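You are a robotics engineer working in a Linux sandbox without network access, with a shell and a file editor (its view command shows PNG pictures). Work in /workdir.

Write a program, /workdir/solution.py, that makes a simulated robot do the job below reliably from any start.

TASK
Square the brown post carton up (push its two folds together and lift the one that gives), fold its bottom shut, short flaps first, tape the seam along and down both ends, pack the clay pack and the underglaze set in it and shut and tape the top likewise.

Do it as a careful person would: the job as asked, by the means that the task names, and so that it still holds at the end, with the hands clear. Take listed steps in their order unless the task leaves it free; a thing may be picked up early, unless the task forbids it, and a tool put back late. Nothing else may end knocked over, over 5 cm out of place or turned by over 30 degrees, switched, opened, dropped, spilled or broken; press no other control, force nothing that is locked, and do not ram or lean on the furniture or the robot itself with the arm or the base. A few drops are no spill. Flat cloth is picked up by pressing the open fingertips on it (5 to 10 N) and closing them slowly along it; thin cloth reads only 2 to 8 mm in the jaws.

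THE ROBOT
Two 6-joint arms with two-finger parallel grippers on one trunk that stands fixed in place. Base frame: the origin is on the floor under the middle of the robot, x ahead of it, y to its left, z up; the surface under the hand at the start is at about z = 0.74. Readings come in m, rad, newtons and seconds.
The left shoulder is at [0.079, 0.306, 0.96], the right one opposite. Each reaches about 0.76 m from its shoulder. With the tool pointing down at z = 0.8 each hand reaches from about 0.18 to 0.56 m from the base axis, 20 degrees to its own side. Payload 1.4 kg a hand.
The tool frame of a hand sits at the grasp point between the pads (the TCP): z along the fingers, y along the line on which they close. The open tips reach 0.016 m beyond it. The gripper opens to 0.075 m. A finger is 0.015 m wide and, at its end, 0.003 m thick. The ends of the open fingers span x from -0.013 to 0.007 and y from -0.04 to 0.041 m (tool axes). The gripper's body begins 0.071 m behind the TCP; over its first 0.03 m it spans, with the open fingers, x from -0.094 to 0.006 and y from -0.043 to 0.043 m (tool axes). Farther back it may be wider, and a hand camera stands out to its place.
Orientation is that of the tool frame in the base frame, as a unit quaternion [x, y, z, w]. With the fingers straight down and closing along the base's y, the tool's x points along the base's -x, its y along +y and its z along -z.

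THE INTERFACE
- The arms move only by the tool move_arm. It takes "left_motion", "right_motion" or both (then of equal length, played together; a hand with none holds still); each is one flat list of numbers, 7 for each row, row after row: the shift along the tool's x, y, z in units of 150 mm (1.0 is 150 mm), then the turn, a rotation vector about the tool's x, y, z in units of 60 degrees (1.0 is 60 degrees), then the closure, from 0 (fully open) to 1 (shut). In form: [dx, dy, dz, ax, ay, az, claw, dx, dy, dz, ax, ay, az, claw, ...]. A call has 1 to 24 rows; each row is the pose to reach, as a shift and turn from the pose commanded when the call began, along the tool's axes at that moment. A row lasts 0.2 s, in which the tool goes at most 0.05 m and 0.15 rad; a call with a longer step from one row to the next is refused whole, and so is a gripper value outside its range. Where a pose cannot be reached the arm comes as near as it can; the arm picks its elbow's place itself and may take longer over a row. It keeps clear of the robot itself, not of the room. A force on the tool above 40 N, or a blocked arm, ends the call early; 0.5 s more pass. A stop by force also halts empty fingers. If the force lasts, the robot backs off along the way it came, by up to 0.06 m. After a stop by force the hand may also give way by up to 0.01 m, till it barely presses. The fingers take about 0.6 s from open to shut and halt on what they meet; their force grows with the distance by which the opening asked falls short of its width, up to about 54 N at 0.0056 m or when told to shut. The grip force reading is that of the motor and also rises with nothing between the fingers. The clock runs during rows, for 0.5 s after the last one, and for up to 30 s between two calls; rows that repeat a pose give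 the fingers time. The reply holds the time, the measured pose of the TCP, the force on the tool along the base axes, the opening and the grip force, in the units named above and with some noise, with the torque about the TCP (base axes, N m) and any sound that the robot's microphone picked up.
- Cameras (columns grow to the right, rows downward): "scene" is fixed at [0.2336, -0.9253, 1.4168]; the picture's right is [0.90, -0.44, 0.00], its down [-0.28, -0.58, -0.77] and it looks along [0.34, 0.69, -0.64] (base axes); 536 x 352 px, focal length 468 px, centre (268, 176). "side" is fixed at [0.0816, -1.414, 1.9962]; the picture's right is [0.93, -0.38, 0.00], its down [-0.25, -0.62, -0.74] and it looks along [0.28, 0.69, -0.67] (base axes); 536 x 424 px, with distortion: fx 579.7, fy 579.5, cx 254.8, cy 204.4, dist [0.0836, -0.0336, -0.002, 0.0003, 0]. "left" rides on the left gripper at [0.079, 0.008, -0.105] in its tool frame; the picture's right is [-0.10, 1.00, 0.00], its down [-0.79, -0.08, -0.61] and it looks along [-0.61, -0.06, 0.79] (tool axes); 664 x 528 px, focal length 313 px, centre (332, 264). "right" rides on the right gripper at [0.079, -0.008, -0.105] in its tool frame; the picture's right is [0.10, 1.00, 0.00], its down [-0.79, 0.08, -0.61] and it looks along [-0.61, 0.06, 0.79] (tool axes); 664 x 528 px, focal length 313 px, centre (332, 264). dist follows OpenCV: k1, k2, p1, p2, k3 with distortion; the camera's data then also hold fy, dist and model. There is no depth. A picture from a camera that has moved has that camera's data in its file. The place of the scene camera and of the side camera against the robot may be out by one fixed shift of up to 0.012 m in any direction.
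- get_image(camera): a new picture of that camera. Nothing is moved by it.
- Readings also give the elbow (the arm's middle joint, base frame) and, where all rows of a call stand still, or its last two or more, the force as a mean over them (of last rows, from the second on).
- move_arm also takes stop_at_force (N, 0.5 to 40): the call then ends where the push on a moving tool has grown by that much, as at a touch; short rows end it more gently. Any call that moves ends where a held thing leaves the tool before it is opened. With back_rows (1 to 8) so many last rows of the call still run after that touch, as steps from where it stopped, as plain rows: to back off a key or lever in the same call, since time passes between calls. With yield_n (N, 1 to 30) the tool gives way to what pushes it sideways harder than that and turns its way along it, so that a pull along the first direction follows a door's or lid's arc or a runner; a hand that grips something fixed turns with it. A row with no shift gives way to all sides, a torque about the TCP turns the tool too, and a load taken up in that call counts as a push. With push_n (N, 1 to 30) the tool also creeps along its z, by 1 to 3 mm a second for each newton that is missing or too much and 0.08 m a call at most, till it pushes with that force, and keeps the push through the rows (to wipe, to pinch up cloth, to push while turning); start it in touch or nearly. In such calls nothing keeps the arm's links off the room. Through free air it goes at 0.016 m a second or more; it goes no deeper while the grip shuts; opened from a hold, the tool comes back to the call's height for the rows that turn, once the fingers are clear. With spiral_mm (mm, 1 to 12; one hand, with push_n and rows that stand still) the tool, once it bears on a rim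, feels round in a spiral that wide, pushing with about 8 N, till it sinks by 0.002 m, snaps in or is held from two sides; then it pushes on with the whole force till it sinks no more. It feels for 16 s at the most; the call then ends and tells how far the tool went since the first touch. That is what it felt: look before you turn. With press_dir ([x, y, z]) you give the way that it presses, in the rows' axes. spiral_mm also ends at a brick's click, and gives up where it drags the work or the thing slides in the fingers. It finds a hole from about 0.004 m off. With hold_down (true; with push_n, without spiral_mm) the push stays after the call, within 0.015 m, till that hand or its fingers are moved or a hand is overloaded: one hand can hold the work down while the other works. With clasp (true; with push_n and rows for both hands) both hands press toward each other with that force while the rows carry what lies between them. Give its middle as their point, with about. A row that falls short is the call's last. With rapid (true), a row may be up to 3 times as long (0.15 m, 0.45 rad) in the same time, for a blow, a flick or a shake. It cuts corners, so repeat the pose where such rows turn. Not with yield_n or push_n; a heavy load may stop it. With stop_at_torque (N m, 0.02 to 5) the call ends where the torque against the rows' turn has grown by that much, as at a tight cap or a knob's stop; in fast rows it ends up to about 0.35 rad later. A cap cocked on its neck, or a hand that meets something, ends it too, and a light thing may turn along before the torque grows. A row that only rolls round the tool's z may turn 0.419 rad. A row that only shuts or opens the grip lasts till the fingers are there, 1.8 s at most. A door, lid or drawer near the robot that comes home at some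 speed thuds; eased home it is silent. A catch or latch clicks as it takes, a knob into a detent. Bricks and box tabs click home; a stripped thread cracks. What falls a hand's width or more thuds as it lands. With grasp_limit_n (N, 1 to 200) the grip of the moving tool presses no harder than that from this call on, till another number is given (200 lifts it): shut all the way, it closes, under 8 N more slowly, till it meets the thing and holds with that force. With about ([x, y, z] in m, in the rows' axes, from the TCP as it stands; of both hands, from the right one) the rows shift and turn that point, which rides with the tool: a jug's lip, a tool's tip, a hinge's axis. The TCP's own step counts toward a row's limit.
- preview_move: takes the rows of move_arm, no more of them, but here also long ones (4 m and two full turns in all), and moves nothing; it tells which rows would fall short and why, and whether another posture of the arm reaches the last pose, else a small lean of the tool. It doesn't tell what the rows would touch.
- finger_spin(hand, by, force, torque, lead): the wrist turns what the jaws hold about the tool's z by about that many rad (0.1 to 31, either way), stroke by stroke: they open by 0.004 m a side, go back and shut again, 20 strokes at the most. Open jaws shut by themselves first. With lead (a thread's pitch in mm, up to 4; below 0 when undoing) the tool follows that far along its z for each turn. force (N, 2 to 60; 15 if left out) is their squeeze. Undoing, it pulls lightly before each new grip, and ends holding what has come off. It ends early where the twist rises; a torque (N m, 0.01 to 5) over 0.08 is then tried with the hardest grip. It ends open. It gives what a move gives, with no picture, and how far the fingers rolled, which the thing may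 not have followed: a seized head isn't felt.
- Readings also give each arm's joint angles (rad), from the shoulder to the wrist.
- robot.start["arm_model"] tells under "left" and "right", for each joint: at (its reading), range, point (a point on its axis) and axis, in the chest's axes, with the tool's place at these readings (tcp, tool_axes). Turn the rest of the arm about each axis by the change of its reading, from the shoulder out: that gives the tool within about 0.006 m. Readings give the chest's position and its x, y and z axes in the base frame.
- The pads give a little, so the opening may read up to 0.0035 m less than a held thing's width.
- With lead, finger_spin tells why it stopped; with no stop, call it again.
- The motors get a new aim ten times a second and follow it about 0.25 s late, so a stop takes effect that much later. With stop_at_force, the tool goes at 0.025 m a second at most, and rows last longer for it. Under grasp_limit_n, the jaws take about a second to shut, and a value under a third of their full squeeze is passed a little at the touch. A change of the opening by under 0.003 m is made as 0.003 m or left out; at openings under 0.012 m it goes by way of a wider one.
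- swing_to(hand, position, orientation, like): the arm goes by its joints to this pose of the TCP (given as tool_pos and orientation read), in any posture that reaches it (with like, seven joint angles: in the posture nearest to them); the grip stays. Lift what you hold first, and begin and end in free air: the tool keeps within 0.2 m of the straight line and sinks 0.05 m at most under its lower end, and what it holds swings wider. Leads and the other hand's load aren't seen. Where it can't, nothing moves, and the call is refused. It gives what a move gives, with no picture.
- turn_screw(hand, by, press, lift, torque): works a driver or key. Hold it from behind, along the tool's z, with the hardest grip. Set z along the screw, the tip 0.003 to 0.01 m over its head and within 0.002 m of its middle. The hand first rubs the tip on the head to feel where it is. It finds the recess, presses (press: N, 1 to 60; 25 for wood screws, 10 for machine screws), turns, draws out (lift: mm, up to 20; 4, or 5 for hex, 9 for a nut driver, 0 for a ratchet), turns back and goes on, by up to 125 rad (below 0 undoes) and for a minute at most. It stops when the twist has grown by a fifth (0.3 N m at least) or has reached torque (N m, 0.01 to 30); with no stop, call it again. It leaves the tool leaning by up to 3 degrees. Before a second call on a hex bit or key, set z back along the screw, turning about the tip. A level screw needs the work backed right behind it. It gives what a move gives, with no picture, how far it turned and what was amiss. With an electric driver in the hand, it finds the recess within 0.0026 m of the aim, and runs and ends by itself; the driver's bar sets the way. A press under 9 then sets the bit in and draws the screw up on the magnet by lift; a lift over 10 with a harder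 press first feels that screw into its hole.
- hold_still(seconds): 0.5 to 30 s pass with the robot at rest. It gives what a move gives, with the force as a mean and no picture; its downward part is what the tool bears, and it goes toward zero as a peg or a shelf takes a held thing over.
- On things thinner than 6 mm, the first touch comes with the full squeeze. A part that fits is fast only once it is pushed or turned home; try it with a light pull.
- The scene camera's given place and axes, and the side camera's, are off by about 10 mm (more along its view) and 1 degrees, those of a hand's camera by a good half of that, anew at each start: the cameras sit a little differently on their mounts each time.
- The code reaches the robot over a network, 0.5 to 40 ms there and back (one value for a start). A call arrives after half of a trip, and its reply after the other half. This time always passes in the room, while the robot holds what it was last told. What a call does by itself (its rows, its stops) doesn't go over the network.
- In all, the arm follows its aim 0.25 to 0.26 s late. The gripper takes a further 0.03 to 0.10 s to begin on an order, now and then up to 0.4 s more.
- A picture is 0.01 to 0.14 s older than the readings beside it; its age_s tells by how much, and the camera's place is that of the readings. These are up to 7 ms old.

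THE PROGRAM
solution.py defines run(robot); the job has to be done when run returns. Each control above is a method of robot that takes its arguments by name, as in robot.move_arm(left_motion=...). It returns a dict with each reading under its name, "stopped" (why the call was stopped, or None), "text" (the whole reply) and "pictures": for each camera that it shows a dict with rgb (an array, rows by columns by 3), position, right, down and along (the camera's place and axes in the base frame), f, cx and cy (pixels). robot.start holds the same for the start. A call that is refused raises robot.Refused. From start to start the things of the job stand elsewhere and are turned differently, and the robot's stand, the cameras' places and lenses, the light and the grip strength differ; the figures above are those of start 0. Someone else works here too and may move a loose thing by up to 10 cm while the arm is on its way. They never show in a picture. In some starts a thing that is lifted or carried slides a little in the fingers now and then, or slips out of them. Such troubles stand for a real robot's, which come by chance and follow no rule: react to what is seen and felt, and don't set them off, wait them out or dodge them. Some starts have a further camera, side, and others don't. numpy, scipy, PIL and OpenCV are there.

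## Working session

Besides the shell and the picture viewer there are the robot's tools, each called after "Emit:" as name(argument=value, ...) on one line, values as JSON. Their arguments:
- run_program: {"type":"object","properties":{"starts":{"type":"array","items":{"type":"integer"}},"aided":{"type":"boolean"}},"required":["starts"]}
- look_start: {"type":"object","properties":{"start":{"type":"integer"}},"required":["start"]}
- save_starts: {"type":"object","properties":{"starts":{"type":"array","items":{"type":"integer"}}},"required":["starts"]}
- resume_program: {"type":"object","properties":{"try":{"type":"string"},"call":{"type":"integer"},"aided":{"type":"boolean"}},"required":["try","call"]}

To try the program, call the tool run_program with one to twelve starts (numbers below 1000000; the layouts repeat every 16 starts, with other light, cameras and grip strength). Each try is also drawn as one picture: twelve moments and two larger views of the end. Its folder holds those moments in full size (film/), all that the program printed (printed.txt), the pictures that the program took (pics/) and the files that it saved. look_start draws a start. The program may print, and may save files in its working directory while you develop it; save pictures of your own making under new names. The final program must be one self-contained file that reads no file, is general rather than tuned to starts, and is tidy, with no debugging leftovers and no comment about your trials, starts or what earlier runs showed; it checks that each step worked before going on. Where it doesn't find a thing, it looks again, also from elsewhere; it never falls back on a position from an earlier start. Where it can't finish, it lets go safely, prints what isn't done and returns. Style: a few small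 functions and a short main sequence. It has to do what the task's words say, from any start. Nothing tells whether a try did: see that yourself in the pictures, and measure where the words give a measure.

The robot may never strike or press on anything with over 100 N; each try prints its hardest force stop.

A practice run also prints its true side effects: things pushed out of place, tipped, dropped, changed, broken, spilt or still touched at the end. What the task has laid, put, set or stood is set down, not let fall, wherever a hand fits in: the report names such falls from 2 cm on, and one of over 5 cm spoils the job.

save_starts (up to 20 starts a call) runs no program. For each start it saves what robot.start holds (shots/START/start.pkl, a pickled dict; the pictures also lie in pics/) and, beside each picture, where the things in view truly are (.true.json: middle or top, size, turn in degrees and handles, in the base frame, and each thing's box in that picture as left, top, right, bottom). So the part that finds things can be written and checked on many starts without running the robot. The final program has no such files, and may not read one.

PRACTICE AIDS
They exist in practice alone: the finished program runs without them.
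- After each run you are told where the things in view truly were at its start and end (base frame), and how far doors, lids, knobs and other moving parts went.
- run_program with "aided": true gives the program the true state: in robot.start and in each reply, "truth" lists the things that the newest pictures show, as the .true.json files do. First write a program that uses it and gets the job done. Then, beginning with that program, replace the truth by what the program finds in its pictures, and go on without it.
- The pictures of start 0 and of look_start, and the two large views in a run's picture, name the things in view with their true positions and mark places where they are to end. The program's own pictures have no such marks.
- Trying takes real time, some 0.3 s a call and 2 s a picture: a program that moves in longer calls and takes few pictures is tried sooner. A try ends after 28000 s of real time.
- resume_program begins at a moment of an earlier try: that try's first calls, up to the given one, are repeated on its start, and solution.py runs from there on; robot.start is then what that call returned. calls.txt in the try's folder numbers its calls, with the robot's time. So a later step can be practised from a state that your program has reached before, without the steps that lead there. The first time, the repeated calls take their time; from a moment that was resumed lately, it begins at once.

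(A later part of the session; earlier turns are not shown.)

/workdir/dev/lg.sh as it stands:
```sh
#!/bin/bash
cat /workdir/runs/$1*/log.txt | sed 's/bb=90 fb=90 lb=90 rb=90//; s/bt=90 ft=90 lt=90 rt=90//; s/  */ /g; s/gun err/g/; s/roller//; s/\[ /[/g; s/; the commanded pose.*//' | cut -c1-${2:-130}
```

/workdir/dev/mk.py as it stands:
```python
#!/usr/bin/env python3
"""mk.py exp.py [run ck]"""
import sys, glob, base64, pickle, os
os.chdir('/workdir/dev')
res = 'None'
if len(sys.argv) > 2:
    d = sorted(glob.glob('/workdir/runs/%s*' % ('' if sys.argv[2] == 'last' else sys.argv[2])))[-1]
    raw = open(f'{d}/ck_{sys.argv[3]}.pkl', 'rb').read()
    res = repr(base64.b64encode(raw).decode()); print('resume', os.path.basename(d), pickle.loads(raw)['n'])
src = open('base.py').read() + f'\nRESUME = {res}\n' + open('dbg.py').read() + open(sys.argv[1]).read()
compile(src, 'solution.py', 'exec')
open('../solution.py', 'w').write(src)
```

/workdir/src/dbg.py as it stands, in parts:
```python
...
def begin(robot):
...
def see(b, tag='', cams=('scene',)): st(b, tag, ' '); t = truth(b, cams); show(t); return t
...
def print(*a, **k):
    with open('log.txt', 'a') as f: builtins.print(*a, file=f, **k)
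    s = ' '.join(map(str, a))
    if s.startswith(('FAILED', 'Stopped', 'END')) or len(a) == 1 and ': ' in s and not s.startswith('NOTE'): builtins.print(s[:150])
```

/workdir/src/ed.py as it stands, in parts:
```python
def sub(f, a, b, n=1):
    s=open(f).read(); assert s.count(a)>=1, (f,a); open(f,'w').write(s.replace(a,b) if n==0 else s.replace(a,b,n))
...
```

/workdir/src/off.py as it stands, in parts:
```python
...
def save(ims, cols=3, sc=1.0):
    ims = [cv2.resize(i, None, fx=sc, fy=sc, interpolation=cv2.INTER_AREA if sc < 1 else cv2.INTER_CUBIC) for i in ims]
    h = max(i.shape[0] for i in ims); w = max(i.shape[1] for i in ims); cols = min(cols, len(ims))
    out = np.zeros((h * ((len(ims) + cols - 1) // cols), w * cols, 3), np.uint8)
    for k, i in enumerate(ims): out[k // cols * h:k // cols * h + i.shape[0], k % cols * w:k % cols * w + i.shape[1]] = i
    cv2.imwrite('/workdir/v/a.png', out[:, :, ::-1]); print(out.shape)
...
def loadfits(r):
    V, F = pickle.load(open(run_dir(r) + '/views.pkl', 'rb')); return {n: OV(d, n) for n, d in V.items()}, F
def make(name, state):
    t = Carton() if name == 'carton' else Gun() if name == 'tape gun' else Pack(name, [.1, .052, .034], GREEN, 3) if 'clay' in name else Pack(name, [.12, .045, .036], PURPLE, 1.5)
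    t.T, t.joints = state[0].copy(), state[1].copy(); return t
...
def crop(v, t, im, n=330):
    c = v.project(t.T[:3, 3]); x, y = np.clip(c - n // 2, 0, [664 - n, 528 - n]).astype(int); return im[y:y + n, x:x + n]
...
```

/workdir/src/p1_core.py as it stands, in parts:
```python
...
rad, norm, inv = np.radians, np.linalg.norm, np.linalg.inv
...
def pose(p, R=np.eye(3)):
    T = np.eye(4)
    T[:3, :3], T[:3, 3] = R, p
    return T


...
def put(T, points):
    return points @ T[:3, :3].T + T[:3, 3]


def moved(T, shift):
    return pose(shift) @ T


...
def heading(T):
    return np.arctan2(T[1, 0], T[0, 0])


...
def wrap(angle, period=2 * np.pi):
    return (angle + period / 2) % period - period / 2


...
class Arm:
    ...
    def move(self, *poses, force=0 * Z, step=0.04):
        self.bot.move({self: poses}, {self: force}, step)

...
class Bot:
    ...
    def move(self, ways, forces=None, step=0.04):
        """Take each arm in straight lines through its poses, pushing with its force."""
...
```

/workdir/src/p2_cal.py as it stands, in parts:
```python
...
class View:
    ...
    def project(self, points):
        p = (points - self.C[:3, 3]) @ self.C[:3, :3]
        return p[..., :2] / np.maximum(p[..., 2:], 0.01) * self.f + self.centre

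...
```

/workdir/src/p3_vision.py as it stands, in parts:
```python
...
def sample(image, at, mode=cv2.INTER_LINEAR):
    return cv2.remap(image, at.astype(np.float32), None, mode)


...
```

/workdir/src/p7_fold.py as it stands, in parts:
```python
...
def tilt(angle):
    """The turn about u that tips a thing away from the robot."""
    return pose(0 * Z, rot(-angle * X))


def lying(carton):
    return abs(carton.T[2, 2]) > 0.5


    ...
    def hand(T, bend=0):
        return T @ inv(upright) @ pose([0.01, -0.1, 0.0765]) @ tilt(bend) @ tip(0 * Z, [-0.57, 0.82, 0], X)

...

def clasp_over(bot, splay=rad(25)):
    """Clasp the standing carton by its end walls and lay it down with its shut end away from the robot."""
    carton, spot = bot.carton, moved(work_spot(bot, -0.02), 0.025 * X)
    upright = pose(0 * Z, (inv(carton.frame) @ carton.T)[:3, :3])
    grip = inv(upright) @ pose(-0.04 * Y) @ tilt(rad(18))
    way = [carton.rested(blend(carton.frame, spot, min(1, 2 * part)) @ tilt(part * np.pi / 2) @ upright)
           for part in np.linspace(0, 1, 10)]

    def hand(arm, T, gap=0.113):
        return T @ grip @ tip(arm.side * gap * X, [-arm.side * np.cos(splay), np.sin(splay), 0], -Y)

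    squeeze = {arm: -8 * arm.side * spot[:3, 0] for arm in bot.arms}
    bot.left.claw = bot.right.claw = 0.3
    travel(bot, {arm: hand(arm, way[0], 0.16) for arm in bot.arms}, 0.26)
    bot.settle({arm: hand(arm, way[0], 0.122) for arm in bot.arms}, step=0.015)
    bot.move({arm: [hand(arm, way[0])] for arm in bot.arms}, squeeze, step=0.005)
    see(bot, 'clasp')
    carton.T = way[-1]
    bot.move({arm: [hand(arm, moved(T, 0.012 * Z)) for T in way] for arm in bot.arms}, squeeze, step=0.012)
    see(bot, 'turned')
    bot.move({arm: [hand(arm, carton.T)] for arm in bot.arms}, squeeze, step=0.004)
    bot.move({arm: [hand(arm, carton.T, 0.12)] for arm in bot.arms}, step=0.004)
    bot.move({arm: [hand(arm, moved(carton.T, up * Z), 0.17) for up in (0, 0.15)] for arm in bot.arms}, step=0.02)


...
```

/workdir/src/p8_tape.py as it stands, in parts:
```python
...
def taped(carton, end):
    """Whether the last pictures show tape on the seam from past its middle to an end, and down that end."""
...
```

```bash
cd /workdir; ls runs/072_start0 runs/072_start0/pics | head -40; ls runs/072_start0/pics | grep scene | grep png | tail -22 | tr '\n' ' '; grep -l "^turned" runs/*/log.txt | tail -12 | while read f; do echo $f; grep -E "^(clasp|turned)" $f | cut -c1-170 | head -4; done
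```

```text
runs/072_start0:
calls.txt
ck_bottom_up.pkl
ck_get_bearings.pkl
ck_make_room.pkl
ck_short.pkl
ck_short_309.pkl
ck_short_433.pkl
ck_shut_flaps.pkl
ck_square_up.pkl
ck_strip00.pkl
ck_strip01.pkl
ck_tape_seam.pkl
film
film.png
log.txt
pics
printed.txt
solution.py
views.pkl

runs/072_start0/pics:
000_left.json
000_left.png
000_right.json
000_right.png
000_scene.json
000_scene.png
000_side.json
000_side.png
002_left.json
002_left.png
003_right.json
003_right.png
006_left.json
006_left.png
007_right.json
007_right.png
009_left.json
009_left.png
416_scene.png 418_scene.png 485_scene.png 506_scene.png 508_scene.png 510_scene.png 512_scene.png 514_scene.png 516_scene.png 518_scene.png 520_scene.png 522_scene.png 550_scene.png 553_scene.png 570_scene.png 573_scene.png 590_scene.png 593_scene.png 609_scene.png 626_scene.png 643_scene.png 660_scene.png runs/059_start1/log.txt
clasp L [426  96 127] F[0 8 1] R [ 398 -125  128] F[-1 -8 -2]  bb=90 fb=90 lb=90 rb=90 lw=87 | [0.538, -0.032, 0.867] y84 t90 
turned L [451 112 117] F[-2  6  0] R [ 448 -110  116] F[-5 -5  1]  bb=90 fb=90 lb=90 rb=90 lw=87 | [0.465, -0.005, 0.744] y91 t1 
runs/070_start5/log.txt
clasp L [420  96 127] F[0 8 2] R [ 420 -127  125] F[-2 -9  2]  bb=90 fb=90 lb=90 rb=90 lw=90 | [0.527, -0.012, 0.866] y89 t90 
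turned L [450 111 117] F[0 6 0] R [ 449 -111  116] F[-4 -7  1]  bb=90 fb=90 lb=90 rb=90 lw=90 | [0.441, 0.008, 0.745] y90 t1 
runs/072_start0/log.txt
clasp L [419  73 127] F[ 0 10  0] R [ 403 -155  128] F[ -2 -10   2]  bb=90 fb=90 lb=90 rb=90 lw=90 | [0.53, -0.054, 0.867] y85 t90 
turned L [490  52 184] F[-2  7  8] R [ 480 -165  134] F[ 2 -7  0]  bb=90 fb=90 lb=90 rb=90 lw=90 
clasp L [395  62 126] F[-1 11  3] R [ 386 -166  127] F[ -2 -10   2]  bb=90 fb=90 lb=90 rb=90 lw=90 | [0.511, -0.058, 0.866] y88 t90 
turned L [490  52 184] F[-3  8  6] R [ 479 -166  135] F[-4 -4  1]  bb=90 fb=90 lb=90 rb=90 lw=90 | [0.515, -0.055, 0.866] y89 t87 
runs/072_start11/log.txt
clasp L [427  83 127] F[-2 11  0] R [ 396 -145  130] F[  0 -10  -1]  bb=90 fb=90 lb=90 rb=90 lw=90 | [0.522, -0.056, 0.868] y81 t90 
turned L [487  61 184] F[-2  4  8] R [ 471 -152  133] F[-3 -6  2]  bb=90 fb=90 lb=90 rb=90 lw=90 | [0.488, -0.052, 0.866] y78 t87 
clasp L [424 102 124] F[ 3 10  2] R [ 332 -113  135] F[ -5 -13   0]  bb=90 fb=90 lb=90 rb=90 lw=90 | [0.483, -0.058, 0.87] y66 t90 
turned L [478  68 142] F[ 0 10  0] R [ 476 -160  129] F[ -2 -10   1]  bb=90 fb=90 lb=90 rb=90 lw=90 | [0.46, -0.052, 0.87] y88 t90 
runs/072_start14/log.txt
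clasp L [426 108 127] F[ 2 11  1] R [ 397 -121  128] F[ -3 -12   3]  bb=90 fb=90 lb=90 rb=90 lw=91 | [0.527, -0.023, 0.867] y82 t90 
turned L [488  91 172] F[-1  8  7] R [ 480 -132  137] F[ -2 -10   0]  bb=90 fb=90 lb=90 rb=90 lw=91 | [0.501, -0.023, 0.866] y85 t90 
clasp L [422 107 127] F[ 2 13  1] R [ 398 -123  127] F[ -3 -14   3]  bb=90 fb=90 lb=90 rb=90 lw=91 | [0.501, -0.017, 0.866] y85 t90 
turned L [482  97 138] F[-5  8  1] R [ 481 -133  134] F[-4 -8  1]  bb=90 fb=90 lb=90 rb=90 lw=91 | [0.518, -0.021, 0.866] y89 t90 
```

```bash
cd /workdir; python3 -c "
import cv2,numpy as np
a=[cv2.imread(f'runs/072_start0/pics/{n}_scene.png') for n in (550,553,570,573)]
cv2.imwrite('v/a.png',np.vstack([np.hstack(a[:2]),np.hstack(a[2:])]))"; grep -n "def clasp_over" -A24 runs/070_start5/solution.py; sed -n '500,520p' runs/072_start0/calls.txt | cut -c1-150
```

```text
1102:def clasp_over(bot, splay=rad(17)):
1103-    """Clasp the standing carton by its end walls and lay it down with its shut end away from the robot."""
1104-    carton, spot = bot.carton, work_spot(bot, 0)
1105-    upright = pose(0 * Z, (inv(carton.frame) @ carton.T)[:3, :3])
1106-    grip = inv(upright) @ pose(-0.028 * Y) @ tilt(rad(15))
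1107-    way = [carton.rested(blend(carton.frame, spot, min(1, 2 * part)) @ tilt(part * np.pi / 2) @ upright)
1108-           for part in np.linspace(0, 1, 10)]
1109-
1110-    def hand(arm, T, gap=0.113):
1111-        return T @ grip @ tip(arm.side * gap * X, [-arm.side * np.cos(splay), np.sin(splay), 0], -Y)
1112-
1113-    squeeze = {arm: -8 * arm.side * spot[:3, 0] for arm in bot.arms}
1114-    bot.left.claw = bot.right.claw = 0.3
1115-    travel(bot, {arm: hand(arm, way[0], 0.16) for arm in bot.arms}, 0.26)
1116-    bot.settle({arm: hand(arm, way[0], 0.122) for arm in bot.arms}, step=0.015)
1117-    bot.move({arm: [hand(arm, way[0])] for arm in bot.arms}, squeeze, step=0.005)
1118-    see(bot, 'clasp')
1119-    carton.T = way[-1]
1120-    bot.move({arm: [hand(arm, moved(T, 0.012 * Z)) for T in way] for arm in bot.arms}, squeeze, step=0.012)
1121-    see(bot, 'turned')
1122-    bot.move({arm: [hand(arm, carton.T)] for arm in bot.arms}, squeeze, step=0.004)
1123-    bot.move({arm: [hand(arm, carton.T, 0.12)] for arm in bot.arms}, step=0.004)
1124-    bot.move({arm: [hand(arm, moved(carton.T, up * Z), 0.17) for up in (0, 0.15)] for arm in bot.arms}, step=0.02)
1125-
1126-
500 773.3 s get_image
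501 774.8 s move_arm
502 780.3 s move_arm
503 781.6 s move_arm
504 783.0 s move_arm
505 784.1 s move_arm
506 785.0 s move_arm
507 785.8 s move_arm
508 786.5 s move_arm
509 787.6 s move_arm
510 787.6 s get_image
511 793.2 s move_arm
512 794.9 s move_arm
513 794.9 s get_image
514 799.1 s move_arm
515 803.1 s move_arm
516 806.9 s move_arm
517 812.5 s move_arm
518 814.0 s move_arm
519 814.0 s get_image
520 814.0 s get_image
```

View /workdir/v/a.png

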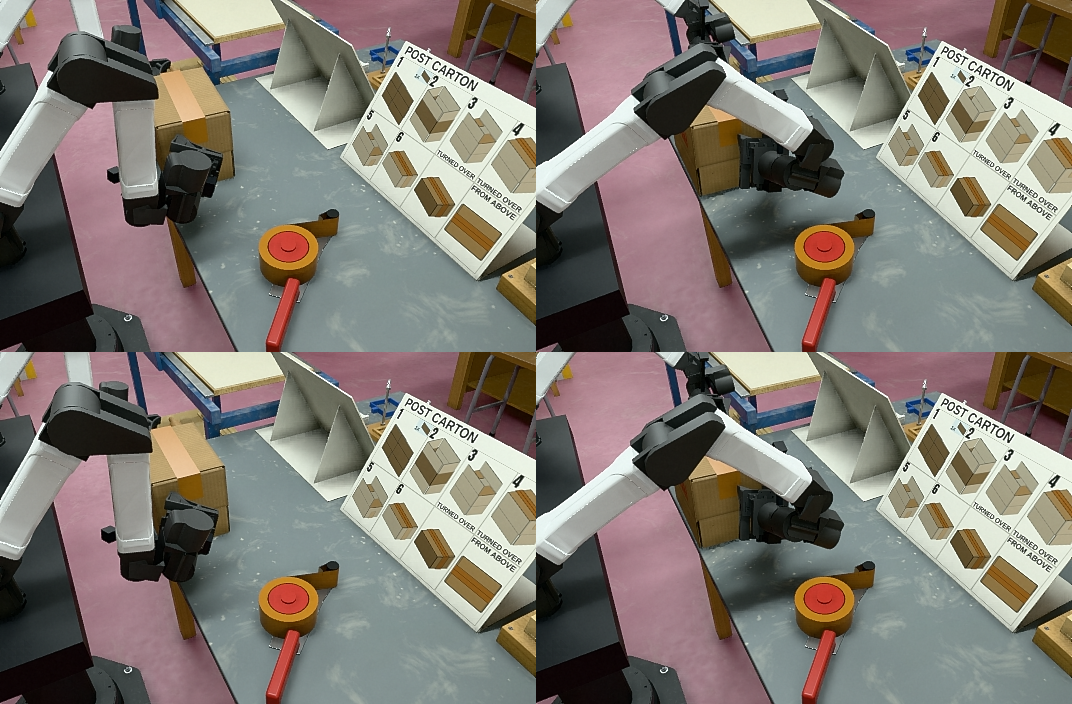

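```bash
cd /workdir/src; cat mk.py ed.py; python3 - <<'E'
from ed import *
sub('p7_fold.py', "def clasp_over(bot, splay=rad(25)):", "def clasp_over(bot, splay=rad(17)):")
sub('p7_fold.py', "pose(-0.04 * Y) @ tilt(rad(18))", "pose(-0.045 * Y) @ tilt(rad(15))")
sub('p7_fold.py', """    bot.move({arm: [hand(arm, moved(T, 0.012 * Z)) for T in way] for arm in bot.arms}, squeeze, step=0.012)
""", """    for _i in range(0, 10, 2):
        bot.move({arm: [hand(arm, moved(T, 0.012 * Z)) for T in way[_i:_i + 2]] for arm in bot.arms}, squeeze, step=0.012)
        see(bot, 'part')
""")
E
cat > x6.py <<'E'
def run(robot):
    b = begin(robot)
    try:
        clasp_over(b)
        see(b, 'end')
    except Trouble as e: print('FAILED', e)
    print('END', b.robot.n, round(b.robot.t))
E
python3 mk.py x6.py 072_start0 tape_seam
```

```text
#!/usr/bin/env python3
"""mk.py [exp.py [run ck]]: no argument builds the final program"""
import zlib, sys, glob, base64, pickle, os
os.chdir('/workdir/src')
src = ''.join(open(f).read() for f in sorted(glob.glob('p[0-9]_*.py')))
if len(sys.argv) > 1:
    res = 'None'
    if len(sys.argv) > 2:
        d = sorted(glob.glob('/workdir/runs/%s*' % ('' if sys.argv[2] == 'last' else sys.argv[2])))[-1]
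        raw = open(f'{d}/ck_{sys.argv[3]}.pkl', 'rb').read()
        res = repr(base64.b64encode(raw).decode()); print('resume', os.path.basename(d), pickle.loads(zlib.decompress(raw))['n'])
    src += f'\nRESUME = {res}\n' + open('dbg.py').read() + open(sys.argv[1]).read()
compile(src, 'solution.py', 'exec')
open('../solution.py', 'w').write(src)
def sub(f, a, b, n=1):
    s=open(f).read(); assert s.count(a)>=1, (f,a); open(f,'w').write(s.replace(a,b) if n==0 else s.replace(a,b,n))
def cut(f, a, b, new):
    s=open(f).read(); i=s.index(a); j=s.index(b,i) if b else len(s); open(f,'w').write(s[:i]+new+s[j:])
resume 072_start0 500
```

Emit:
resume_program(try="072_start0", call=500, aided=true)

```text
start 0: the program ran to its end; ended at 802 s after 25 calls; force stops 0; side effects: none; picture: runs/073_start0/film.png
truly, at the start (base frame, m): brown post carton middle [0.484, -0.213, 0.742], turned -57.0 degrees; clay pack middle [0.518, 0.013, 0.757], turned 63.0 degrees; brown post carton inside top [0.446, -0.237, 0.818], turned -57.0 degrees; underglaze set middle [0.677, -0.013, 0.758], turned 25.0 degrees; brown post carton left bottom flap middle [0.394, -0.23, 0.748], turned to 0.0 degrees (shut 90.0, open 0.0); brown post carton front bottom flap middle [0.409, -0.261, 0.742], turned to 0.0 degrees (shut 90.0, open 0.0); brown post carton left wall middle [0.465, -0.183, 0.748], turned to 2.0 degrees (shut 90.0, open 0.0); brown post carton back bottom flap middle [0.491, -0.387, 0.751], turned to 0.0 degrees (shut 90.0, open 0.0); brown post carton right bottom flap middle [0.514, -0.414, 0.744], turned to -0.0 degrees (shut 90.0, open 0.0); brown post carton back wall middle [0.566, -0.339, 0.751], turned to 178.0 degrees (shut 90.0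, open 0.0); brown post carton left top flap middle [0.536, -0.137, 0.748], turned to 0.0 degrees (shut 90.0, open 0.0); brown post carton front top flap middle [0.558, -0.164, 0.742], turned to 0.0 degrees (shut 90.0, open 0.0); brown post carton back top flap middle [0.64, -0.29, 0.751], turned to 0.0 degrees (shut 90.0, open 0.0); red tape gun middle [0.53, -0.615, 0.769], turned 9.0 degrees
truly, at the end (base frame, m): brown post carton middle [0.475, -0.059, 0.742], turned 90.0 degrees; clay pack middle [0.401, 0.203, 0.757], turned -90.0 degrees; underglaze set middle [0.499, 0.202, 0.762], turned -90.0 degrees; brown post carton left wall middle [0.475, -0.171, 0.819], turned to 90.0 degrees (shut 90.0, open 0.0); brown post carton back wall middle [0.475, -0.059, 0.895], turned to 90.0 degrees (shut 90.0, open 0.0); brown post carton left top flap middle [0.39, -0.171, 0.819], turned to 0.0 degrees (shut 90.0, open 0.0); brown post carton right top flap middle [0.391, 0.053, 0.818], turned to -0.0 degrees (shut 90.0, open 0.0); brown post carton left bottom flap middle [0.522, -0.133, 0.819], turned to 90.0 degrees (shut 90.0, open 0.0); brown post carton right bottom flap middle [0.523, 0.014, 0.818], turned to 90.0 degrees (shut 90.0, open 0.0); brown post carton back top flap middle [0.386, -0.059, 0.895], turned to 0.0 degrees (shut 90.0, open 0.0); brown post carton back bottom flap middle [0.526, -0.06, 0.857], turned to 90.2 degrees (shut 90.0, open 0.0); brown post carton front bottom flap middle [0.526, -0.06, 0.78], turned to 90.3 degrees (shut 90.0, open 0.0); red tape gun middle [0.485, -0.484, 0.769], turned 46.0 degrees; brown post carton front top flap middle [0.386, -0.059, 0.743], turned to 1.3 degrees (shut 90.0, open 0.0); mould leaflet middle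 [0.861, 0.035, 0.873], turned 90.0 degrees
truly, parts that move: brown post carton left bottom flap turns from 90 (shut) to 0 (open) degrees: 0 at the start, 0 to 138.1 on the way, 90 at the end; brown post carton front bottom flap turns from 90 (shut) to 0 (open) degrees: 0 at the start, -0.1 to 90.3 on the way, 90.3 at the end; brown post carton left wall turns from 90 (shut) to 0 (open) degrees: 2 at the start, 2 to 134.1 on the way, 90 at the end; brown post carton back bottom flap turns from 90 (shut) to 0 (open) degrees: 0 at the start, -11.2 to 90.3 on the way, 90.2 at the end; brown post carton right bottom flap turns from 90 (shut) to 0 (open) degrees: -0 at the start, -0 to 145.4 on the way, 90 at the end; brown post carton back wall turns from 90 (shut) to 0 (open) degrees: 178 at the start, 45.9 to 178 on the way, 90 at the end; brown post carton left top flap turns from 90 (shut) to 0 (open) degrees: 0 at the start, 0 to 0 on the way, 0 at the end; brown post carton front top flap turns from 90 (shut) to 0 (open) degrees: 0 at the start, -2.4 to 5.5 on the way, 1.3 at the end
END 525 802
```

```bash
cd /workdir; dev/lg.sh 073 150; dev/lg.sh 072_start2 130 | sed -n '/CK shut_flaps/,$p' | grep -E "^(CK|fit [0-9]+ carton|FAILED|taping|held|turning|laying)" | head -50
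```

```text
clasp L [416 72 127] F[-3 9 3] R [396 -153 129] F[-1 -9 2] lw=90 | [0.529, -0.054, 0.866] y85 t90 
part L [425 70 153] F[0 10 -1] R [407 -155 157] F[0 -7 -2] lw=90 
part L [435 62 179] F[1 8 -3] R [429 -164 183] F[-1 -6 1] lw=90 
part L [448 56 184] F[-4 8 0] R [449 -169 186] F[-3 -5 0] lw=90 
part L [463 55 167] F[0 8 0] R [463 -170 171] F[-3 -6 1] lw=90 
part L [482 55 143] F[-4 4 4] R [479 -170 135] F[-4 -5 1] lw=90 
turned L [482 55 143] F[-4 4 4] R [479 -170 135] F[-4 -5 1] lw=90 
end L [479 113 272] F[-1 1 -1] R [477 -226 271] F[3 -2 0] lw=90 | [0.475, -0.059, 0.742] y90 t0 
END 525 802
CK shut_flaps 263 t 445
CK short_263 263 t 445
held L [461 8 182] F[1 0 13] R [278 -501 309] F[2 0 0] bb=89 fb=90 lb=90 rb=90 lw=91 | [0.378, -0.057, 0.866] y-90 t90 
fit 359 carton 1 f0.97 s0.74 [458 -60 127] y-90 err [3 -2 1] y -90.0 [90 91 90 91 90 0 0 0 0]
CK strip00 359 t 574
fit 376 carton 1 f0.97 s0.72 [451 -54 127] y-3 err [2 -4 1] y -3.0 [90 91 90 91 90 0 0 0 0]
fit 393 carton 1 f0.98 s0.66 [451 -53 127] y81 err [3 -5 1] y 81.0 [90 91 90 91 90 0 0 0 0]
fit 410 carton 1 f0.98 s0.62 [450 -53 127] y84 err [3 -4 1] y 84.0 [90 91 90 91 90 0 0 0 0]
CK short_410 410 t 640
held L [455 16 181] F[0 0 16] R [281 -500 308] F[-1 1 -1] lw=91 | [0.523, -0.057, 0.866] y84 t90 
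fit 474 carton 1 f0.97 s0.73 [450 -51 127] y84 err [3 -2 1] y 84.0 [90 77 90 75 90 0 0 0 0]
CK strip01 474 t 729
fit 491 carton 1 f0.97 s0.61 [453 -54 127] y169 err [4 -5 1] y 169.0 [90 77 90 75 90 0 0 0 0]
fit 508 carton 1 f0.97 s0.58 [450 -53 127] y-105 err [4 -4 1] y -105.0 [90 77 90 75 90 0 0 0 0]
fit 525 carton 1 f0.97 s0.63 [450 -56 127] y-94 err [3 -5 1] y -94.0 [90 77 90 75 90 0 0 0 0]
CK strip02 525 t 796
fit 542 carton 1 f0.97 s0.56 [451 -52 127] y-10 err [2 -5 1] y -9.0 [90 77 90 75 90 0 0 0 0]
fit 559 carton 1 f0.97 s0.59 [448 -52 127] y78 err [4 -5 1] y 77.0 [90 77 90 75 90 0 0 0 0]
fit 575 carton 1 f0.97 s0.71 [452 -56 127] y86 err [2 -4 1] y 86.0 [90 77 90 75 90 0 0 0 0]
CK strip03 575 t 863
fit 592 carton 1 f0.97 s0.66 [451 -52 127] y172 err [4 -5 1] y 171.0 [90 77 90 75 90 0 0 0 0]
fit 609 carton 1 f0.98 s0.68 [447 -52 127] y-102 err [4 -3 1] y -102.0 [90 77 90 75 90 0 0 0 0]
fit 626 carton 1 f0.97 s0.63 [452 -57 127] y-95 err [3 -4 1] y -96.0 [90 77 90 75 90 0 0 0 0]
FAILED tape_seam the tape does not reach both ends
```

```bash
cd /workdir; cat src/o_t2.py; dev/lg.sh 072_start2 150 | sed -n '/CK short_410/,/CK strip01/p'; cd src; python3 o_t2.py 072_start2 474 525
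```

```text
from off import *
V,F=loadfits(sys.argv[1]); ims=[]
for f in F:
    if f[0]=='carton' and f[1][-1] in map(int,sys.argv[2:]):
        c=make(f[0],f[3]); c.views=[V[n] for n in f[1]]; print(f[1],taped(c,1),taped(c,-1))
        v=c.views[-1]; ims.append(crop(v,c,v.rgb,300))
save(ims,4,1.3)
CK short_410 410 t 640
fit 412 tape g 1 f0.87 s0.67 [462 -488 29] y48 err [1 -4 0] y 46.0 
held L [455 16 181] F[0 0 16] R [281 -500 308] F[-1 1 -1] lw=91 | [0.523, -0.057, 0.866] y84 t90 
fit 425 tape g 1 f0.91 s0.73 [463 -484 29] y46 err [2 0 0] y 46.0 
[0 0 0] [0.128 -0.06 ]  [130 -3 -66] F [-2. -0. -6.] L [455 14 182] [0 -1 14] g [2. -3. -2.] lw=91 
[-4 0 0] [0.12 -0.06]  [118 -4 -63] F [-2. -7. -2.] L [451 9 182] [0 0 13] g [2. 1. -3.] lw=91 
NOTE 444 heard: rip
[-4. 0. 0.3] [0.118 -0.035]  [116 -3 -39] F [-1. -6. -7.] L [450 8 183] [-1 0 12] g [3. 1. -3.] lw=91 
[-4. 0. 0.5] [0.118 -0.022]  [115 0 -24] F [-1. -5. -6.] L [450 8 183] [0 1 13] g [4. 1. -3.] lw=91 
NOTE 448 heard: rip
[-4. 0. 0.6] [0.118 -0.015]  [115 2 -15] F [-1. -5. -7.] L [449 7 183] [0 1 14] g [3. 0. -3.] lw=91 
[-1 0 0] [0.112 0.013]  [96 1 14] F [-2. -3. -7.] L [452 11 182] [1 0 15] g [4. -2. -3.] lw=91 
NOTE 452 heard: rip
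[-1 0 -5] [0.11 0.012]  [95 -5 7] F [-1. -2. -1.] L [452 13 183] [0 0 13] g [4. -2. -3.] lw=91 
NOTE 454 heard: rip, rip, rip
[-1 0 -5] [-0.008 0.012]  [-19 -4 6] F [-2. -5. -3.] L [454 12 182] [1 1 15] g [4. -1. -4.] lw=91 
NOTE 456 heard: snap
[0 0 0] [0. 0.13]  [-6 9 135] F [-2. -0. -5.] L [454 14 181] [-2 1 14] g [8. -4. -4.] lw=91 
fit 474 carton 1 f0.97 s0.73 [450 -51 127] y84 err [3 -2 1] y 84.0 [90 77 90 75 90 0 0 0 0]
 true lw=91 | [0.523, -0.057, 0.866] y84 t90 
CK strip01 474 t 729
[473, 474] True False
[524, 525] True False
(390, 780, 3)
```

View /workdir/v/a.png

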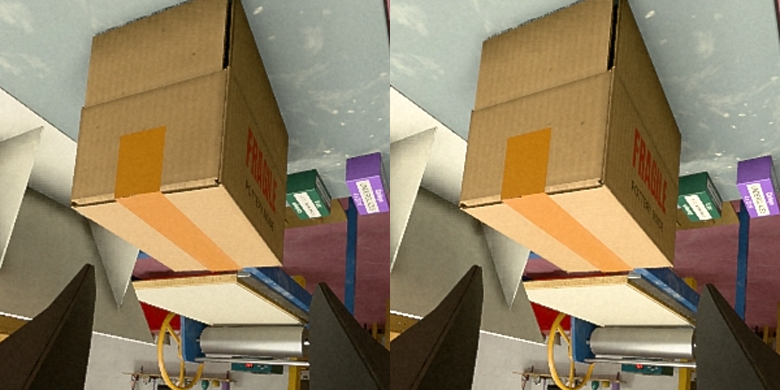

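```bash
cd /workdir/src; cat off.py; sed -n '/^class View/,/^def solve/p' p2_cal.py | head -70; cat > o_t3.py <<'E'
from off import *
V,F=loadfits(sys.argv[1]); ims=[]
for f in F:
    if f[0]=='carton' and f[1][-1] in map(int,sys.argv[2:]):
        c=make(f[0],f[3]); c.views=[V[n] for n in f[1]]; print(f[1],taped(c,1),taped(c,-1))
        for v in c.views:
            ims.append(crop(v,c,v.rgb,300))
            for end in (1,-1):
              for pts,facing in (([[end * u, 0] for u in np.arange(0, 0.1, 0.01)], Z),([[end * 0.113, -down] for down in np.arange(0.01, 0.041, 0.005)], end * X)):
                across = put(c.lid, np.array([[[u, v_, up] for v_ in (-0.05, -0.008, 0.008, 0.05)] for u, up in pts]))
                if put(inv(c.lid), v.C[:3, 3]) @ facing > pts[0] @ facing[::2] + 0.02:
                    y=sample(v.tone[..., 0], v.project(across)); print(v.arm.name,end,facing,(y[:, 1:3].min(1) - y[:, ::3].mean(1)).round(2), put(inv(c.lid), v.C[:3, 3]).round(2))
save(ims,4,1.3)
E
python3 o_t3.py 072_start2 474
```

```text
"""offline helpers"""
import glob, pickle, sys, time, os
import numpy as np
exec(''.join(open(f).read() for f in sorted(glob.glob('/workdir/src/p[0-9]_*.py'))))
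np.set_printoptions(precision=4, suppress=True, linewidth=200)
class Fake:
    def __init__(s, start): s.start = start
    def get_image(s, camera): return s.reply
def fakebot(start=None):
    return Bot(Fake(start or pickle.load(open('/workdir/shots/4/start.pkl', 'rb'))))
def loadviews(b, path, keepC=True):
    L, extra = pickle.load(open(path, 'rb')); out = []
    for d in L:
        r = dict(b.robot.start); r[d['hand'] + '_joint angles'] = np.insert(d['read'], 2, 0)
        r['pictures'] = {d['hand']: dict(rgb=cv2.imdecode(d['png'], 1), f=d['f'], cx=d['centre'][0] + .5, cy=d['centre'][1] + .5)}
        b.robot.reply = r; getattr(b, d['hand']).read = d['read']; v = View(getattr(b, d['hand'])); out.append(v)
        if keepC: v.C = d['C']
    return out
def save(ims, cols=3, sc=1.0):
    ims = [cv2.resize(i, None, fx=sc, fy=sc, interpolation=cv2.INTER_AREA if sc < 1 else cv2.INTER_CUBIC) for i in ims]
    h = max(i.shape[0] for i in ims); w = max(i.shape[1] for i in ims); cols = min(cols, len(ims))
    out = np.zeros((h * ((len(ims) + cols - 1) // cols), w * cols, 3), np.uint8)
    for k, i in enumerate(ims): out[k // cols * h:k // cols * h + i.shape[0], k % cols * w:k % cols * w + i.shape[1]] = i
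    cv2.imwrite('/workdir/v/a.png', out[:, :, ::-1]); print(out.shape)
def loadcal(path):
    start, T = pickle.load(open(path + '/survey.pkl', 'rb'))[1]
    b = fakebot(start); V = loadviews(b, path + '/survey.pkl'); Cs, E = pickle.load(open(path + '/cal.pk', 'rb'))
    for v, C in zip(V, Cs): v.C = C
    for a, e in zip(b.arms, E): a.zero, a.base, a.skew = e
    return b, V, T
def draw(v, *things):
    im = v.rgb.copy()
    for t in things:
        E = put(t.T, t.edges(t.joints)); F = put(t.T, t.faces(t.joints))
        P = np.vstack([np.linspace(a, b, int(norm(b - a) / 0.004) + 2) for a, b in E])
        for u in v.project(P[~hidden(P, F, v.C[:3, 3])]):
            if (u > 0).all() and (u < [663, 527]).all(): im[int(u[1] + .5), int(u[0] + .5)] = (0, 255, 255)
    return im
def desc(t): return f"{t.name[:6]} {(t.T[:3, 3] * 1000).round(1)} yaw {np.degrees(heading(t.T)):.1f} z-axis {np.degrees(t.T[:2, 2]).round(2)} {np.degrees(t.joints).round().astype(int) if len(t.joints) else ''}"
def things(b):
    b.things = b.carton, b.gun, *b.packs = Carton(), Gun(), Pack('clay', [.1, .052, .034], GREEN, 3), Pack('glaze', [.12, .045, .036], PURPLE, 2)
class OV(View):
    def __init__(s, d, n):
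        s.__dict__.update(d); s.n = n; s.rgb = cv2.imdecode(d['png'], 1); s.free = cv2.imdecode(d['free'], 0); s.arm = type('A', (), dict(grey=d['grey'], name=d['hand'], side=1 if d['hand'] == 'right' else -1))
        r, g, b = np.log(cv2.GaussianBlur(s.rgb.astype(np.float32), (0, 0), 0.7) + 25).transpose(2, 0, 1); s.tone = np.dstack([r - b, 2 * g - r - b, 0.2 * (r + g + b)])
def run_dir(r): return sorted(glob.glob('/workdir/runs/%s*' % ('' if r == 'last' else r)))[-1]
def loadfits(r):
    V, F = pickle.load(open(run_dir(r) + '/views.pkl', 'rb')); return {n: OV(d, n) for n, d in V.items()}, F
def make(name, state):
    t = Carton() if name == 'carton' else Gun() if name == 'tape gun' else Pack(name, [.1, .052, .034], GREEN, 3) if 'clay' in name else Pack(name, [.12, .045, .036], PURPLE, 1.5)
    t.T, t.joints = state[0].copy(), state[1].copy(); return t
def tint(v, t):
    im = draw(v, t); m = t.mask(v); e = (m > 0) & (cv2.erode(m, np.ones((3, 3))) == 0); im[e] = (255, 255, 0); return im
def crop(v, t, im, n=330):
    c = v.project(t.T[:3, 3]); x, y = np.clip(c - n // 2, 0, [664 - n, 528 - n]).astype(int); return im[y:y + n, x:x + n]
def refit(V, f, spread=None):
    t = make(f[0], f[2]); r = t.fit([V[n] for n in f[1]], *([spread] if spread is not None else f[4])); print(f[1][-1], int(r), f'f{t.filled:.2f} s{t.sharp:.2f}', desc(t)); return t
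DEV = True
import json
def loadsurvey(r, n=24):
    d = run_dir(r) + '/pics/'; fs = sorted(glob.glob(d + '*_left.json') + glob.glob(d + '*_right.json')); J = [json.load(open(f)) for f in fs]
    b = fakebot(); out = []
    for f, j in list(zip(fs, J))[2:2 + n]:
        arm = getattr(b, f.split('_')[-1][:-5]); C = pose(np.array(j['position']) - 0.74 * Z, np.column_stack([j[k] for k in ('right', 'down', 'along')]))
        arm.read = arm.angles(C @ inv(arm.mount))
        b.robot.reply = dict(pictures={arm.name: dict(rgb=cv2.imread(f[:-4] + 'png')[..., ::-1].copy(), f=j['f'], cx=j['cx'], cy=j['cy'])}); out.append(View(arm))
    return b, out
def cached(r):
    b, V = loadsurvey(r); Cs, G, b.table = pickle.load(open(f'/workdir/v/{r}.pk', 'rb'))
    for v, C in zip(V, Cs): v.C = C
    b.left.grey, b.right.grey = G
    return b, V
class View:
    """A picture from a hand camera."""

    def __init__(self, arm):
        picture = arm.bot.robot.get_image(camera=arm.name)["pictures"][arm.name]
        self.arm, self.read, self.rgb = arm, arm.read, picture["rgb"]
        self.C = arm.camera(arm.read)
        self.f, self.centre = picture["f"], np.array([picture["cx"], picture["cy"]]) - 0.5
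        free = cv2.fillPoly(np.ones(self.rgb.shape[:2], np.uint8), [FINGERS if arm.claw == 0 else cv2.convexHull(FINGERS)], 0)
        self.free = free[:, ::-arm.side].copy()
        r, g, b = np.log(cv2.GaussianBlur(self.rgb.astype(np.float32), (0, 0), 0.7) + 25).transpose(2, 0, 1)
        self.tone = np.dstack([r - b, 2 * g - r - b, 0.2 * (r + g + b)])

    def project(self, points):
        p = (points - self.C[:3, 3]) @ self.C[:3, :3]
        return p[..., :2] / np.maximum(p[..., 2:], 0.01) * self.f + self.centre

    def mask(self, colour):
        """Where the picture has a colour, given by its hue and saturation against the table's grey."""
        balanced = cv2.blur(self.rgb, (3, 3)) / self.arm.grey
        hue, strength, light = cv2.split(cv2.cvtColor(balanced.astype(np.float32), cv2.COLOR_RGB2HSV))
        first, span, weakest, strongest, darkest = colour
        found = ((hue - first) % 360 <= span) & (strength >= weakest) & (strength <= strongest) & (light > darkest)
        return cv2.medianBlur(found.astype(np.uint8), 3)


def features(view):
    """Rays and descriptors of the picture's features."""
    points, looks = cv2.SIFT_create(1500, contrastThreshold=0.03).detectAndCompute(view.rgb, view.free)
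    xy = (np.array([p.pt for p in points]) - 0.25 - view.centre) / view.f
    return np.c_[xy, np.ones(len(xy))], np.sqrt(looks / looks.sum(1, keepdims=True))


def matches(views):
    """Rows of the numbers of two views from one camera, and of two rays that show the same point."""
    found, rows = [features(view) for view in views], [np.zeros((0, 8))]
    for a, b in combinations(range(len(views)), 2):
        if views[a].arm is views[b].arm:
            unlike = 1 - found[a][1] @ found[b][1].T
            best, second = np.partition(unlike, 1)[:, :2].T
            clear = best < 0.6 * second
            p, q = found[a][0][clear], found[b][0][unlike.argmin(1)[clear]]
            if len(p) >= 15:
                _, agree = cv2.findEssentialMat(p[:, :2], q[:, :2], np.eye(3), cv2.USAC_MAGSAC, 0.999, 0.003)
                if agree is not None and agree.sum() >= 15:
                    k = np.flatnonzero(agree)[::agree.sum() // 50 + 1]
                    rows.append(np.c_[np.tile([a, b], (len(k), 1)), unit(p[k]), unit(q[k])])
    return np.vstack(rows)


def solve(misses, x, weights, widths, tight=np.ones_like):
[473, 474] True False
left 1 [0. 0. 1.] [0.5  0.51 0.53 0.54 0.55 0.54 0.54 0.52 0.51 0.49] [-0.34 -0.28  0.16]
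left -1 [0. 0. 1.] [0.5  0.47 0.42 0.36 0.29 0.15 0.07 0.06 0.06 0.07] [-0.34 -0.28  0.16]
left -1 [-1. -0. -0.] [0.13 0.09 0.08 0.12 0.01 0.04 0.03] [-0.34 -0.28  0.16]
right 1 [0. 0. 1.] [0.44 0.43 0.43 0.42 0.43 0.43 0.44 0.43 0.43 0.42] [ 0.4  -0.2   0.16]
right 1 [1. 0. 0.] [0.94 0.95 0.95 0.94 0.99 0.96 1.  ] [ 0.4  -0.2   0.16]
right -1 [0. 0. 1.] [0.44 0.44 0.44 0.45 0.44 0.43 0.43 0.43 0.43 0.44] [ 0.4  -0.2   0.16]
(390, 780, 3)
```

View /workdir/v/a.png

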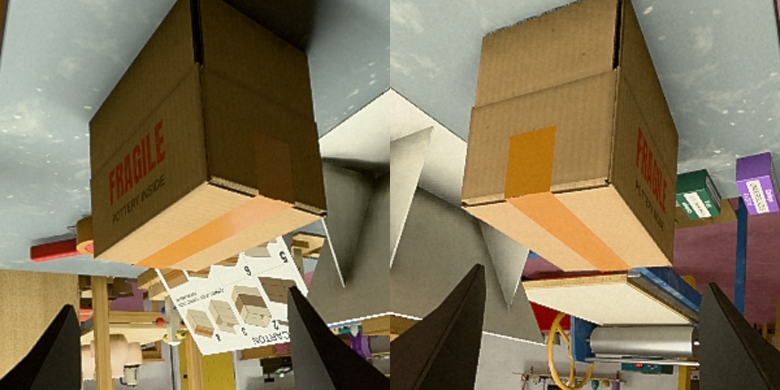

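```bash
cd /workdir/src; cat > o_t4.py <<'E'
from off import *
for r in sys.argv[1:]:
  V,F=loadfits(r); seen=set()
  for f in F:
    if f[0]=='carton' and len(f[1])<7:
        c=make(f[0],f[3]); 
        if lying(c) or c.joints[c.upper].min()<0.5 or abs(wrap(heading(c.T)-np.pi/2,np.pi))>0.3: continue
        for v in [V[n] for n in f[1]]:
            if v.n in seen: continue
            seen.add(v.n)
            for end in (1,-1):
              pts,facing=([[end * 0.113, -down] for down in np.arange(0.012, 0.041, 0.002)], end * X)
              across = put(c.lid, np.array([[[u, v_, up] for v_ in (-0.05,-0.04, -0.008, 0.008, 0.04,0.05)] for u, up in pts]))
              if put(inv(c.lid), v.C[:3, 3]) @ facing > pts[0] @ facing[::2] + 0.02:
                    y=sample(cv2.GaussianBlur(v.rgb.astype(np.float32),(0,0),1.5), v.project(across)); t=np.median(y[:,2:4].reshape(-1,3),0); k=np.median(y[:,[0,1,4,5]].reshape(-1,3),0)
                    L=lambda a,i,j: np.log((a[i]+5)/(a[j]+5))
                    print(r,v.n,v.arm.name[0],t.round().astype(int),k.round().astype(int),'rg %.2f rb %.2f'%(L(t,0,1)-L(k,0,1),L(t,0,2)-L(k,0,2)))
E
python3 o_t4.py 072_start2 072_start0 072_start11 072_start14 2>&1 | awk 'NR<=70'
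```

```text
072_start2 223 l [62 45  7] [64 46  8] rg -0.01 rb 0.07
072_start2 224 r [179 143  86] [180 143  86] rg 0.00 rb 0.00
072_start2 262 l [69 50  8] [69 50  9] rg -0.00 rb 0.03
072_start2 263 r [189 151  92] [190 152  93] rg 0.00 rb 0.00
072_start2 358 l [66 48  8] [67 48  8] rg -0.00 rb 0.04
072_start2 359 r [184 119  27] [176 140  85] rg 0.21 rb 1.08
072_start2 392 l [93 63 18] [76 55 11] rg 0.07 rb -0.18
072_start2 393 r [161 127  76] [164 129  79] rg -0.00 rb 0.01
072_start2 409 l [80 51 11] [67 47  9] rg 0.10 rb 0.04
072_start2 410 r [161 128  76] [163 130  78] rg 0.00 rb 0.01
072_start2 473 l [74 48  8] [62 44  8] rg 0.10 rb 0.09
072_start2 474 r [178 113  16] [165 132  79] rg 0.21 rb 1.45
072_start2 507 l [87 62 25] [64 47  8] rg 0.02 rb -0.56
072_start2 508 r [198 126  18] [188 149  92] rg 0.21 rb 1.49
072_start2 524 l [81 52  9] [67 47  8] rg 0.11 rb 0.16
072_start2 525 r [191 122  20] [183 145  89] rg 0.21 rb 1.37
072_start2 558 l [78 54 19] [61 44  7] rg 0.03 rb -0.44
072_start2 559 r [188 119  16] [175 139  84] rg 0.22 rb 1.51
072_start2 574 l [85 55 10] [72 52 11] rg 0.11 rb 0.23
072_start2 575 r [181 116  19] [168 133  80] rg 0.21 rb 1.34
072_start2 608 l [86 59 21] [65 46  8] rg 0.03 rb -0.46
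072_start2 609 r [179 113  14] [170 135  82] rg 0.22 rb 1.57
072_start2 625 l [76 49  9] [60 43  7] rg 0.09 rb 0.06
072_start2 626 r [172 109  16] [164 130  78] rg 0.22 rb 1.42
072_start0 269 l [116  91  51] [115  91  52] rg 0.00 rb 0.02
072_start0 270 r [129 105  62] [129 106  63] rg -0.00 rb 0.00
072_start0 308 l [110  86  48] [110  86  48] rg 0.00 rb -0.00
072_start0 309 r [130 106  63] [130 107  64] rg 0.00 rb 0.01
072_start0 399 l [115  90  50] [115  91  51] rg 0.00 rb 0.01
072_start0 400 r [142  94  13] [132 109  65] rg 0.21 rb 1.45
072_start0 432 l [139  89  16] [127 100  58] rg 0.20 rb 1.18
072_start0 433 r [114  92  53] [116  95  55] rg 0.01 rb 0.02
072_start0 499 l [136  87  15] [124  98  57] rg 0.19 rb 1.22
072_start0 500 r [140  91   9] [125 102  60] rg 0.21 rb 1.63
072_start0 519 l [132  84  13] [121  95  55] rg 0.20 rb 1.29
072_start0 520 r [140  92  10] [126 102  60] rg 0.21 rb 1.59
072_start0 539 l [137  88  15] [127 100  58] rg 0.19 rb 1.22
072_start0 540 r [137  90   9] [122  99  58] rg 0.21 rb 1.64
072_start11 179 l [144 121  76] [144 122  77] rg 0.00 rb 0.01
072_start11 180 r [87 72 35] [87 72 36] rg -0.00 rb 0.01
072_start11 216 l [138 116  73] [139 117  74] rg 0.00 rb 0.01
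072_start11 217 r [76 62 30] [76 63 30] rg 0.00 rb 0.01
072_start11 309 l [151 126  80] [150 127  81] rg 0.00 rb 0.01
072_start11 310 r [102  69   6] [89 73 37] rg 0.19 rb 1.50
072_start11 343 l [162 109  22] [153 129  83] rg 0.21 rb 1.24
072_start11 344 r [76 63 29] [78 64 31] rg 0.00 rb 0.03
072_start11 414 l [159 107  21] [151 127  81] rg 0.21 rb 1.25
072_start11 415 r [93 63  3] [78 64 31] rg 0.19 rb 1.71
072_start11 434 l [171 118  37] [161 136  89] rg 0.19 rb 0.86
072_start11 435 r [86 57  3] [71 58 27] rg 0.19 rb 1.52
072_start11 454 l [163 109  18] [155 130  83] rg 0.21 rb 1.38
072_start11 455 r [97 65  3] [81 66 33] rg 0.19 rb 1.74
072_start11 471 l [144 137 119] [157 137 114] rg -0.09 rb -0.13
072_start11 472 r [97 67 21] [98 70 39] rg 0.03 rb 0.52
072_start11 474 l [150  99  21] [142 119  75] rg 0.23 rb 1.18
072_start11 475 r [87 58  3] [72 59 28] rg 0.19 rb 1.62
072_start14 200 l [138 111  61] [139 111  62] rg -0.00 rb 0.01
072_start14 201 r [138 110  59] [139 111  60] rg 0.00 rb 0.01
072_start14 239 l [127 102  56] [127 102  56] rg 0.00 rb 0.00
072_start14 240 r [127 101  54] [128 102  55] rg 0.00 rb 0.01
072_start14 335 l [123  99  54] [124  99  55] rg 0.00 rb 0.01
072_start14 336 r [143  93  10] [133 106  57] rg 0.20 rb 1.47
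072_start14 369 l [156 102  18] [145 117  67] rg 0.20 rb 1.19
072_start14 370 r [131 104  54] [133 106  57] rg 0.01 rb 0.03
072_start14 437 l [165 108  20] [155 124  71] rg 0.20 rb 1.19
072_start14 438 r [139  89   7] [124  99  53] rg 0.21 rb 1.70
072_start14 455 l [144 104  42] [144 104  43] rg -0.01 rb 0.00
072_start14 456 r [143 102  32] [139 106  55] rg 0.07 rb 0.51
```

```bash
cd /workdir; cat runs/0[5-7]*/log.txt | grep -E "^fit [0-9]+ carton" | awk '{s=substr($6,2)+0; if (s<0.47) print}' | sed 's/  */ /g' | cut -c1-130 | sort -k6,6 | awk '!s[$2$6]++' | head -40; cat runs/0[5-7]*/log.txt | grep -cE "^fit [0-9]+ carton"
```

```text
fit 472 carton 0 f0.90 s0.18 [475 -45 78] y90 err [ 9 7 -124] y 91.0 [90 91 90 81 90 0 0 0 0]
fit 455 carton 0 f0.93 s0.21 [475 -45 78] y90 err [ 16 7 -124] y 89.0 [90 91 90 81 90 0 0 0 0]
fit 475 carton 0 f0.90 s0.21 [475 -45 78] y90 err [ 9 7 -124] y 91.0 [90 91 90 81 90 0 0 0 0]
fit 472 carton 0 f0.90 s0.23 [451 -36 127] y84 err [61 7 1] y 91.0 [90 91 90 81 90 0 0 0 0]
fit 540 carton 0 f0.93 s0.23 [479 -57 78] y90 err [ -34 -2 -124] y 85.0 [89 90 90 88 90 0 0 0 0]
fit 36 carton 0 f0.89 s0.24 [ 494 -213 78] y-90 err [4 3 0] y -79.0 [2 0 0 0 0 0 0 0 0]
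fit 456 carton 0 f0.94 s0.24 [479 -20 78] y90 err [ -19 -2 -124] y 86.0 [91 92 90 81 90 0 0 0 0]
fit 520 carton 0 f0.94 s0.24 [479 -57 78] y90 err [ -28 -1 -124] y 88.0 [89 90 90 88 90 0 0 0 0]
fit 435 carton 0 f0.93 s0.25 [475 -45 78] y90 err [ -6 5 -124] y 73.0 [90 91 90 81 90 0 0 0 0]
fit 561 carton 0 f0.90 s0.25 [556 -63 78] y-115 err [-58 25 28] y 63.0 [92 91 90 81 90 0 0 0 0]
fit 577 carton 1 f0.94 s0.25 [514 -22 78] y94 err [ -25 -2 -124] y 95.0 [91 90 90 88 90 0 0 0 0]
fit 495 carton 1 f0.93 s0.27 [444 -46 78] y-110 err [-21 13 28] y 71.0 [90 91 90 81 90 0 0 0 0]
fit 560 carton 1 f0.90 s0.27 [480 -63 78] y90 err [ -19 -27 -124] y 93.0 [89 90 90 88 90 0 0 0 0]
fit 209 carton 1 f0.97 s0.28 [410 -19 127] y-121 err [47 14 1] y -103.0 [86 2 90 31 91 0 0 0 0]
fit 561 carton 1 f0.92 s0.28 [545 -63 78] y157 err [-69 25 28] y 63.0 [101 91 90 81 90 0 0 0 0]
fit 150 carton 0 f0.77 s0.30 [ 492 -222 78] y-79 err [ 20 -189 0] y -88.0 [2 0 0 0 0 0 0 0 0]
fit 152 carton 0 f0.73 s0.30 [ 492 -222 78] y-79 err [ 20 -189 0] y -88.0 [2 0 0 0 0 0 0 0 0]
fit 475 carton 1 f0.93 s0.30 [491 -19 78] y89 err [ -27 2 -124] y 89.0 [91 92 90 81 90 0 0 0 0]
fit 628 carton 1 f0.93 s0.31 [635 20 78] y92 [91 90 90 88 90 0 0 0 0]
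fit 456 carton 1 f0.90 s0.32 [451 -12 127] y85 err [29 -1 1] y 86.0 [91 92 90 81 90 0 0 0 0]
fit 490 carton 1 f0.94 s0.33 [530 -12 78] y88 err [ -26 2 -124] y 88.0 [92 92 90 81 90 0 0 0 0]
fit 611 carton 1 f0.94 s0.33 [598 10 78] y94 [90 90 90 88 90 0 0 0 0]
fit 507 carton 1 f0.94 s0.34 [571 -5 78] y86 err [ -27 3 -124] y 86.0 [91 92 90 81 90 0 0 0 0]
fit 510 carton 1 f0.92 s0.34 [482 -51 78] y-111 err [-22 16 28] y 68.0 [91 91 90 81 90 0 0 0 0]
fit 524 carton 1 f0.95 s0.34 [610 2 78] y85 err [ -27 3 -124] y 85.0 [91 92 90 81 90 0 0 0 0]
fit 527 carton 1 f0.93 s0.35 [520 -57 78] y-114 err [-22 15 28] y 66.0 [92 91 90 81 90 0 0 0 0]
fit 594 carton 1 f0.95 s0.35 [560 -4 78] y95 [91 90 90 88 90 0 0 0 0]
fit 541 carton 1 f0.95 s0.38 [649 10 78] y84 err [ -27 4 -124] y 84.0 [91 92 90 81 90 0 0 0 0]
fit 544 carton 1 f0.93 s0.39 [556 -63 78] y-115 err [-22 18 28] y 64.0 [92 91 90 81 90 0 0 0 0]
fit 679 carton 1 f0.96 s0.44 [450 29 54] y84 err [-19 3 1] y 83.0 [91 90 90 90 90 90 90 90 90]
fit 118 carton 0 f0.86 s0.46 [ 495 -165 78] y-91 err [-30 -5 0] y -90.0 [2 0 0 0 0 0 0 0 0]
182
```

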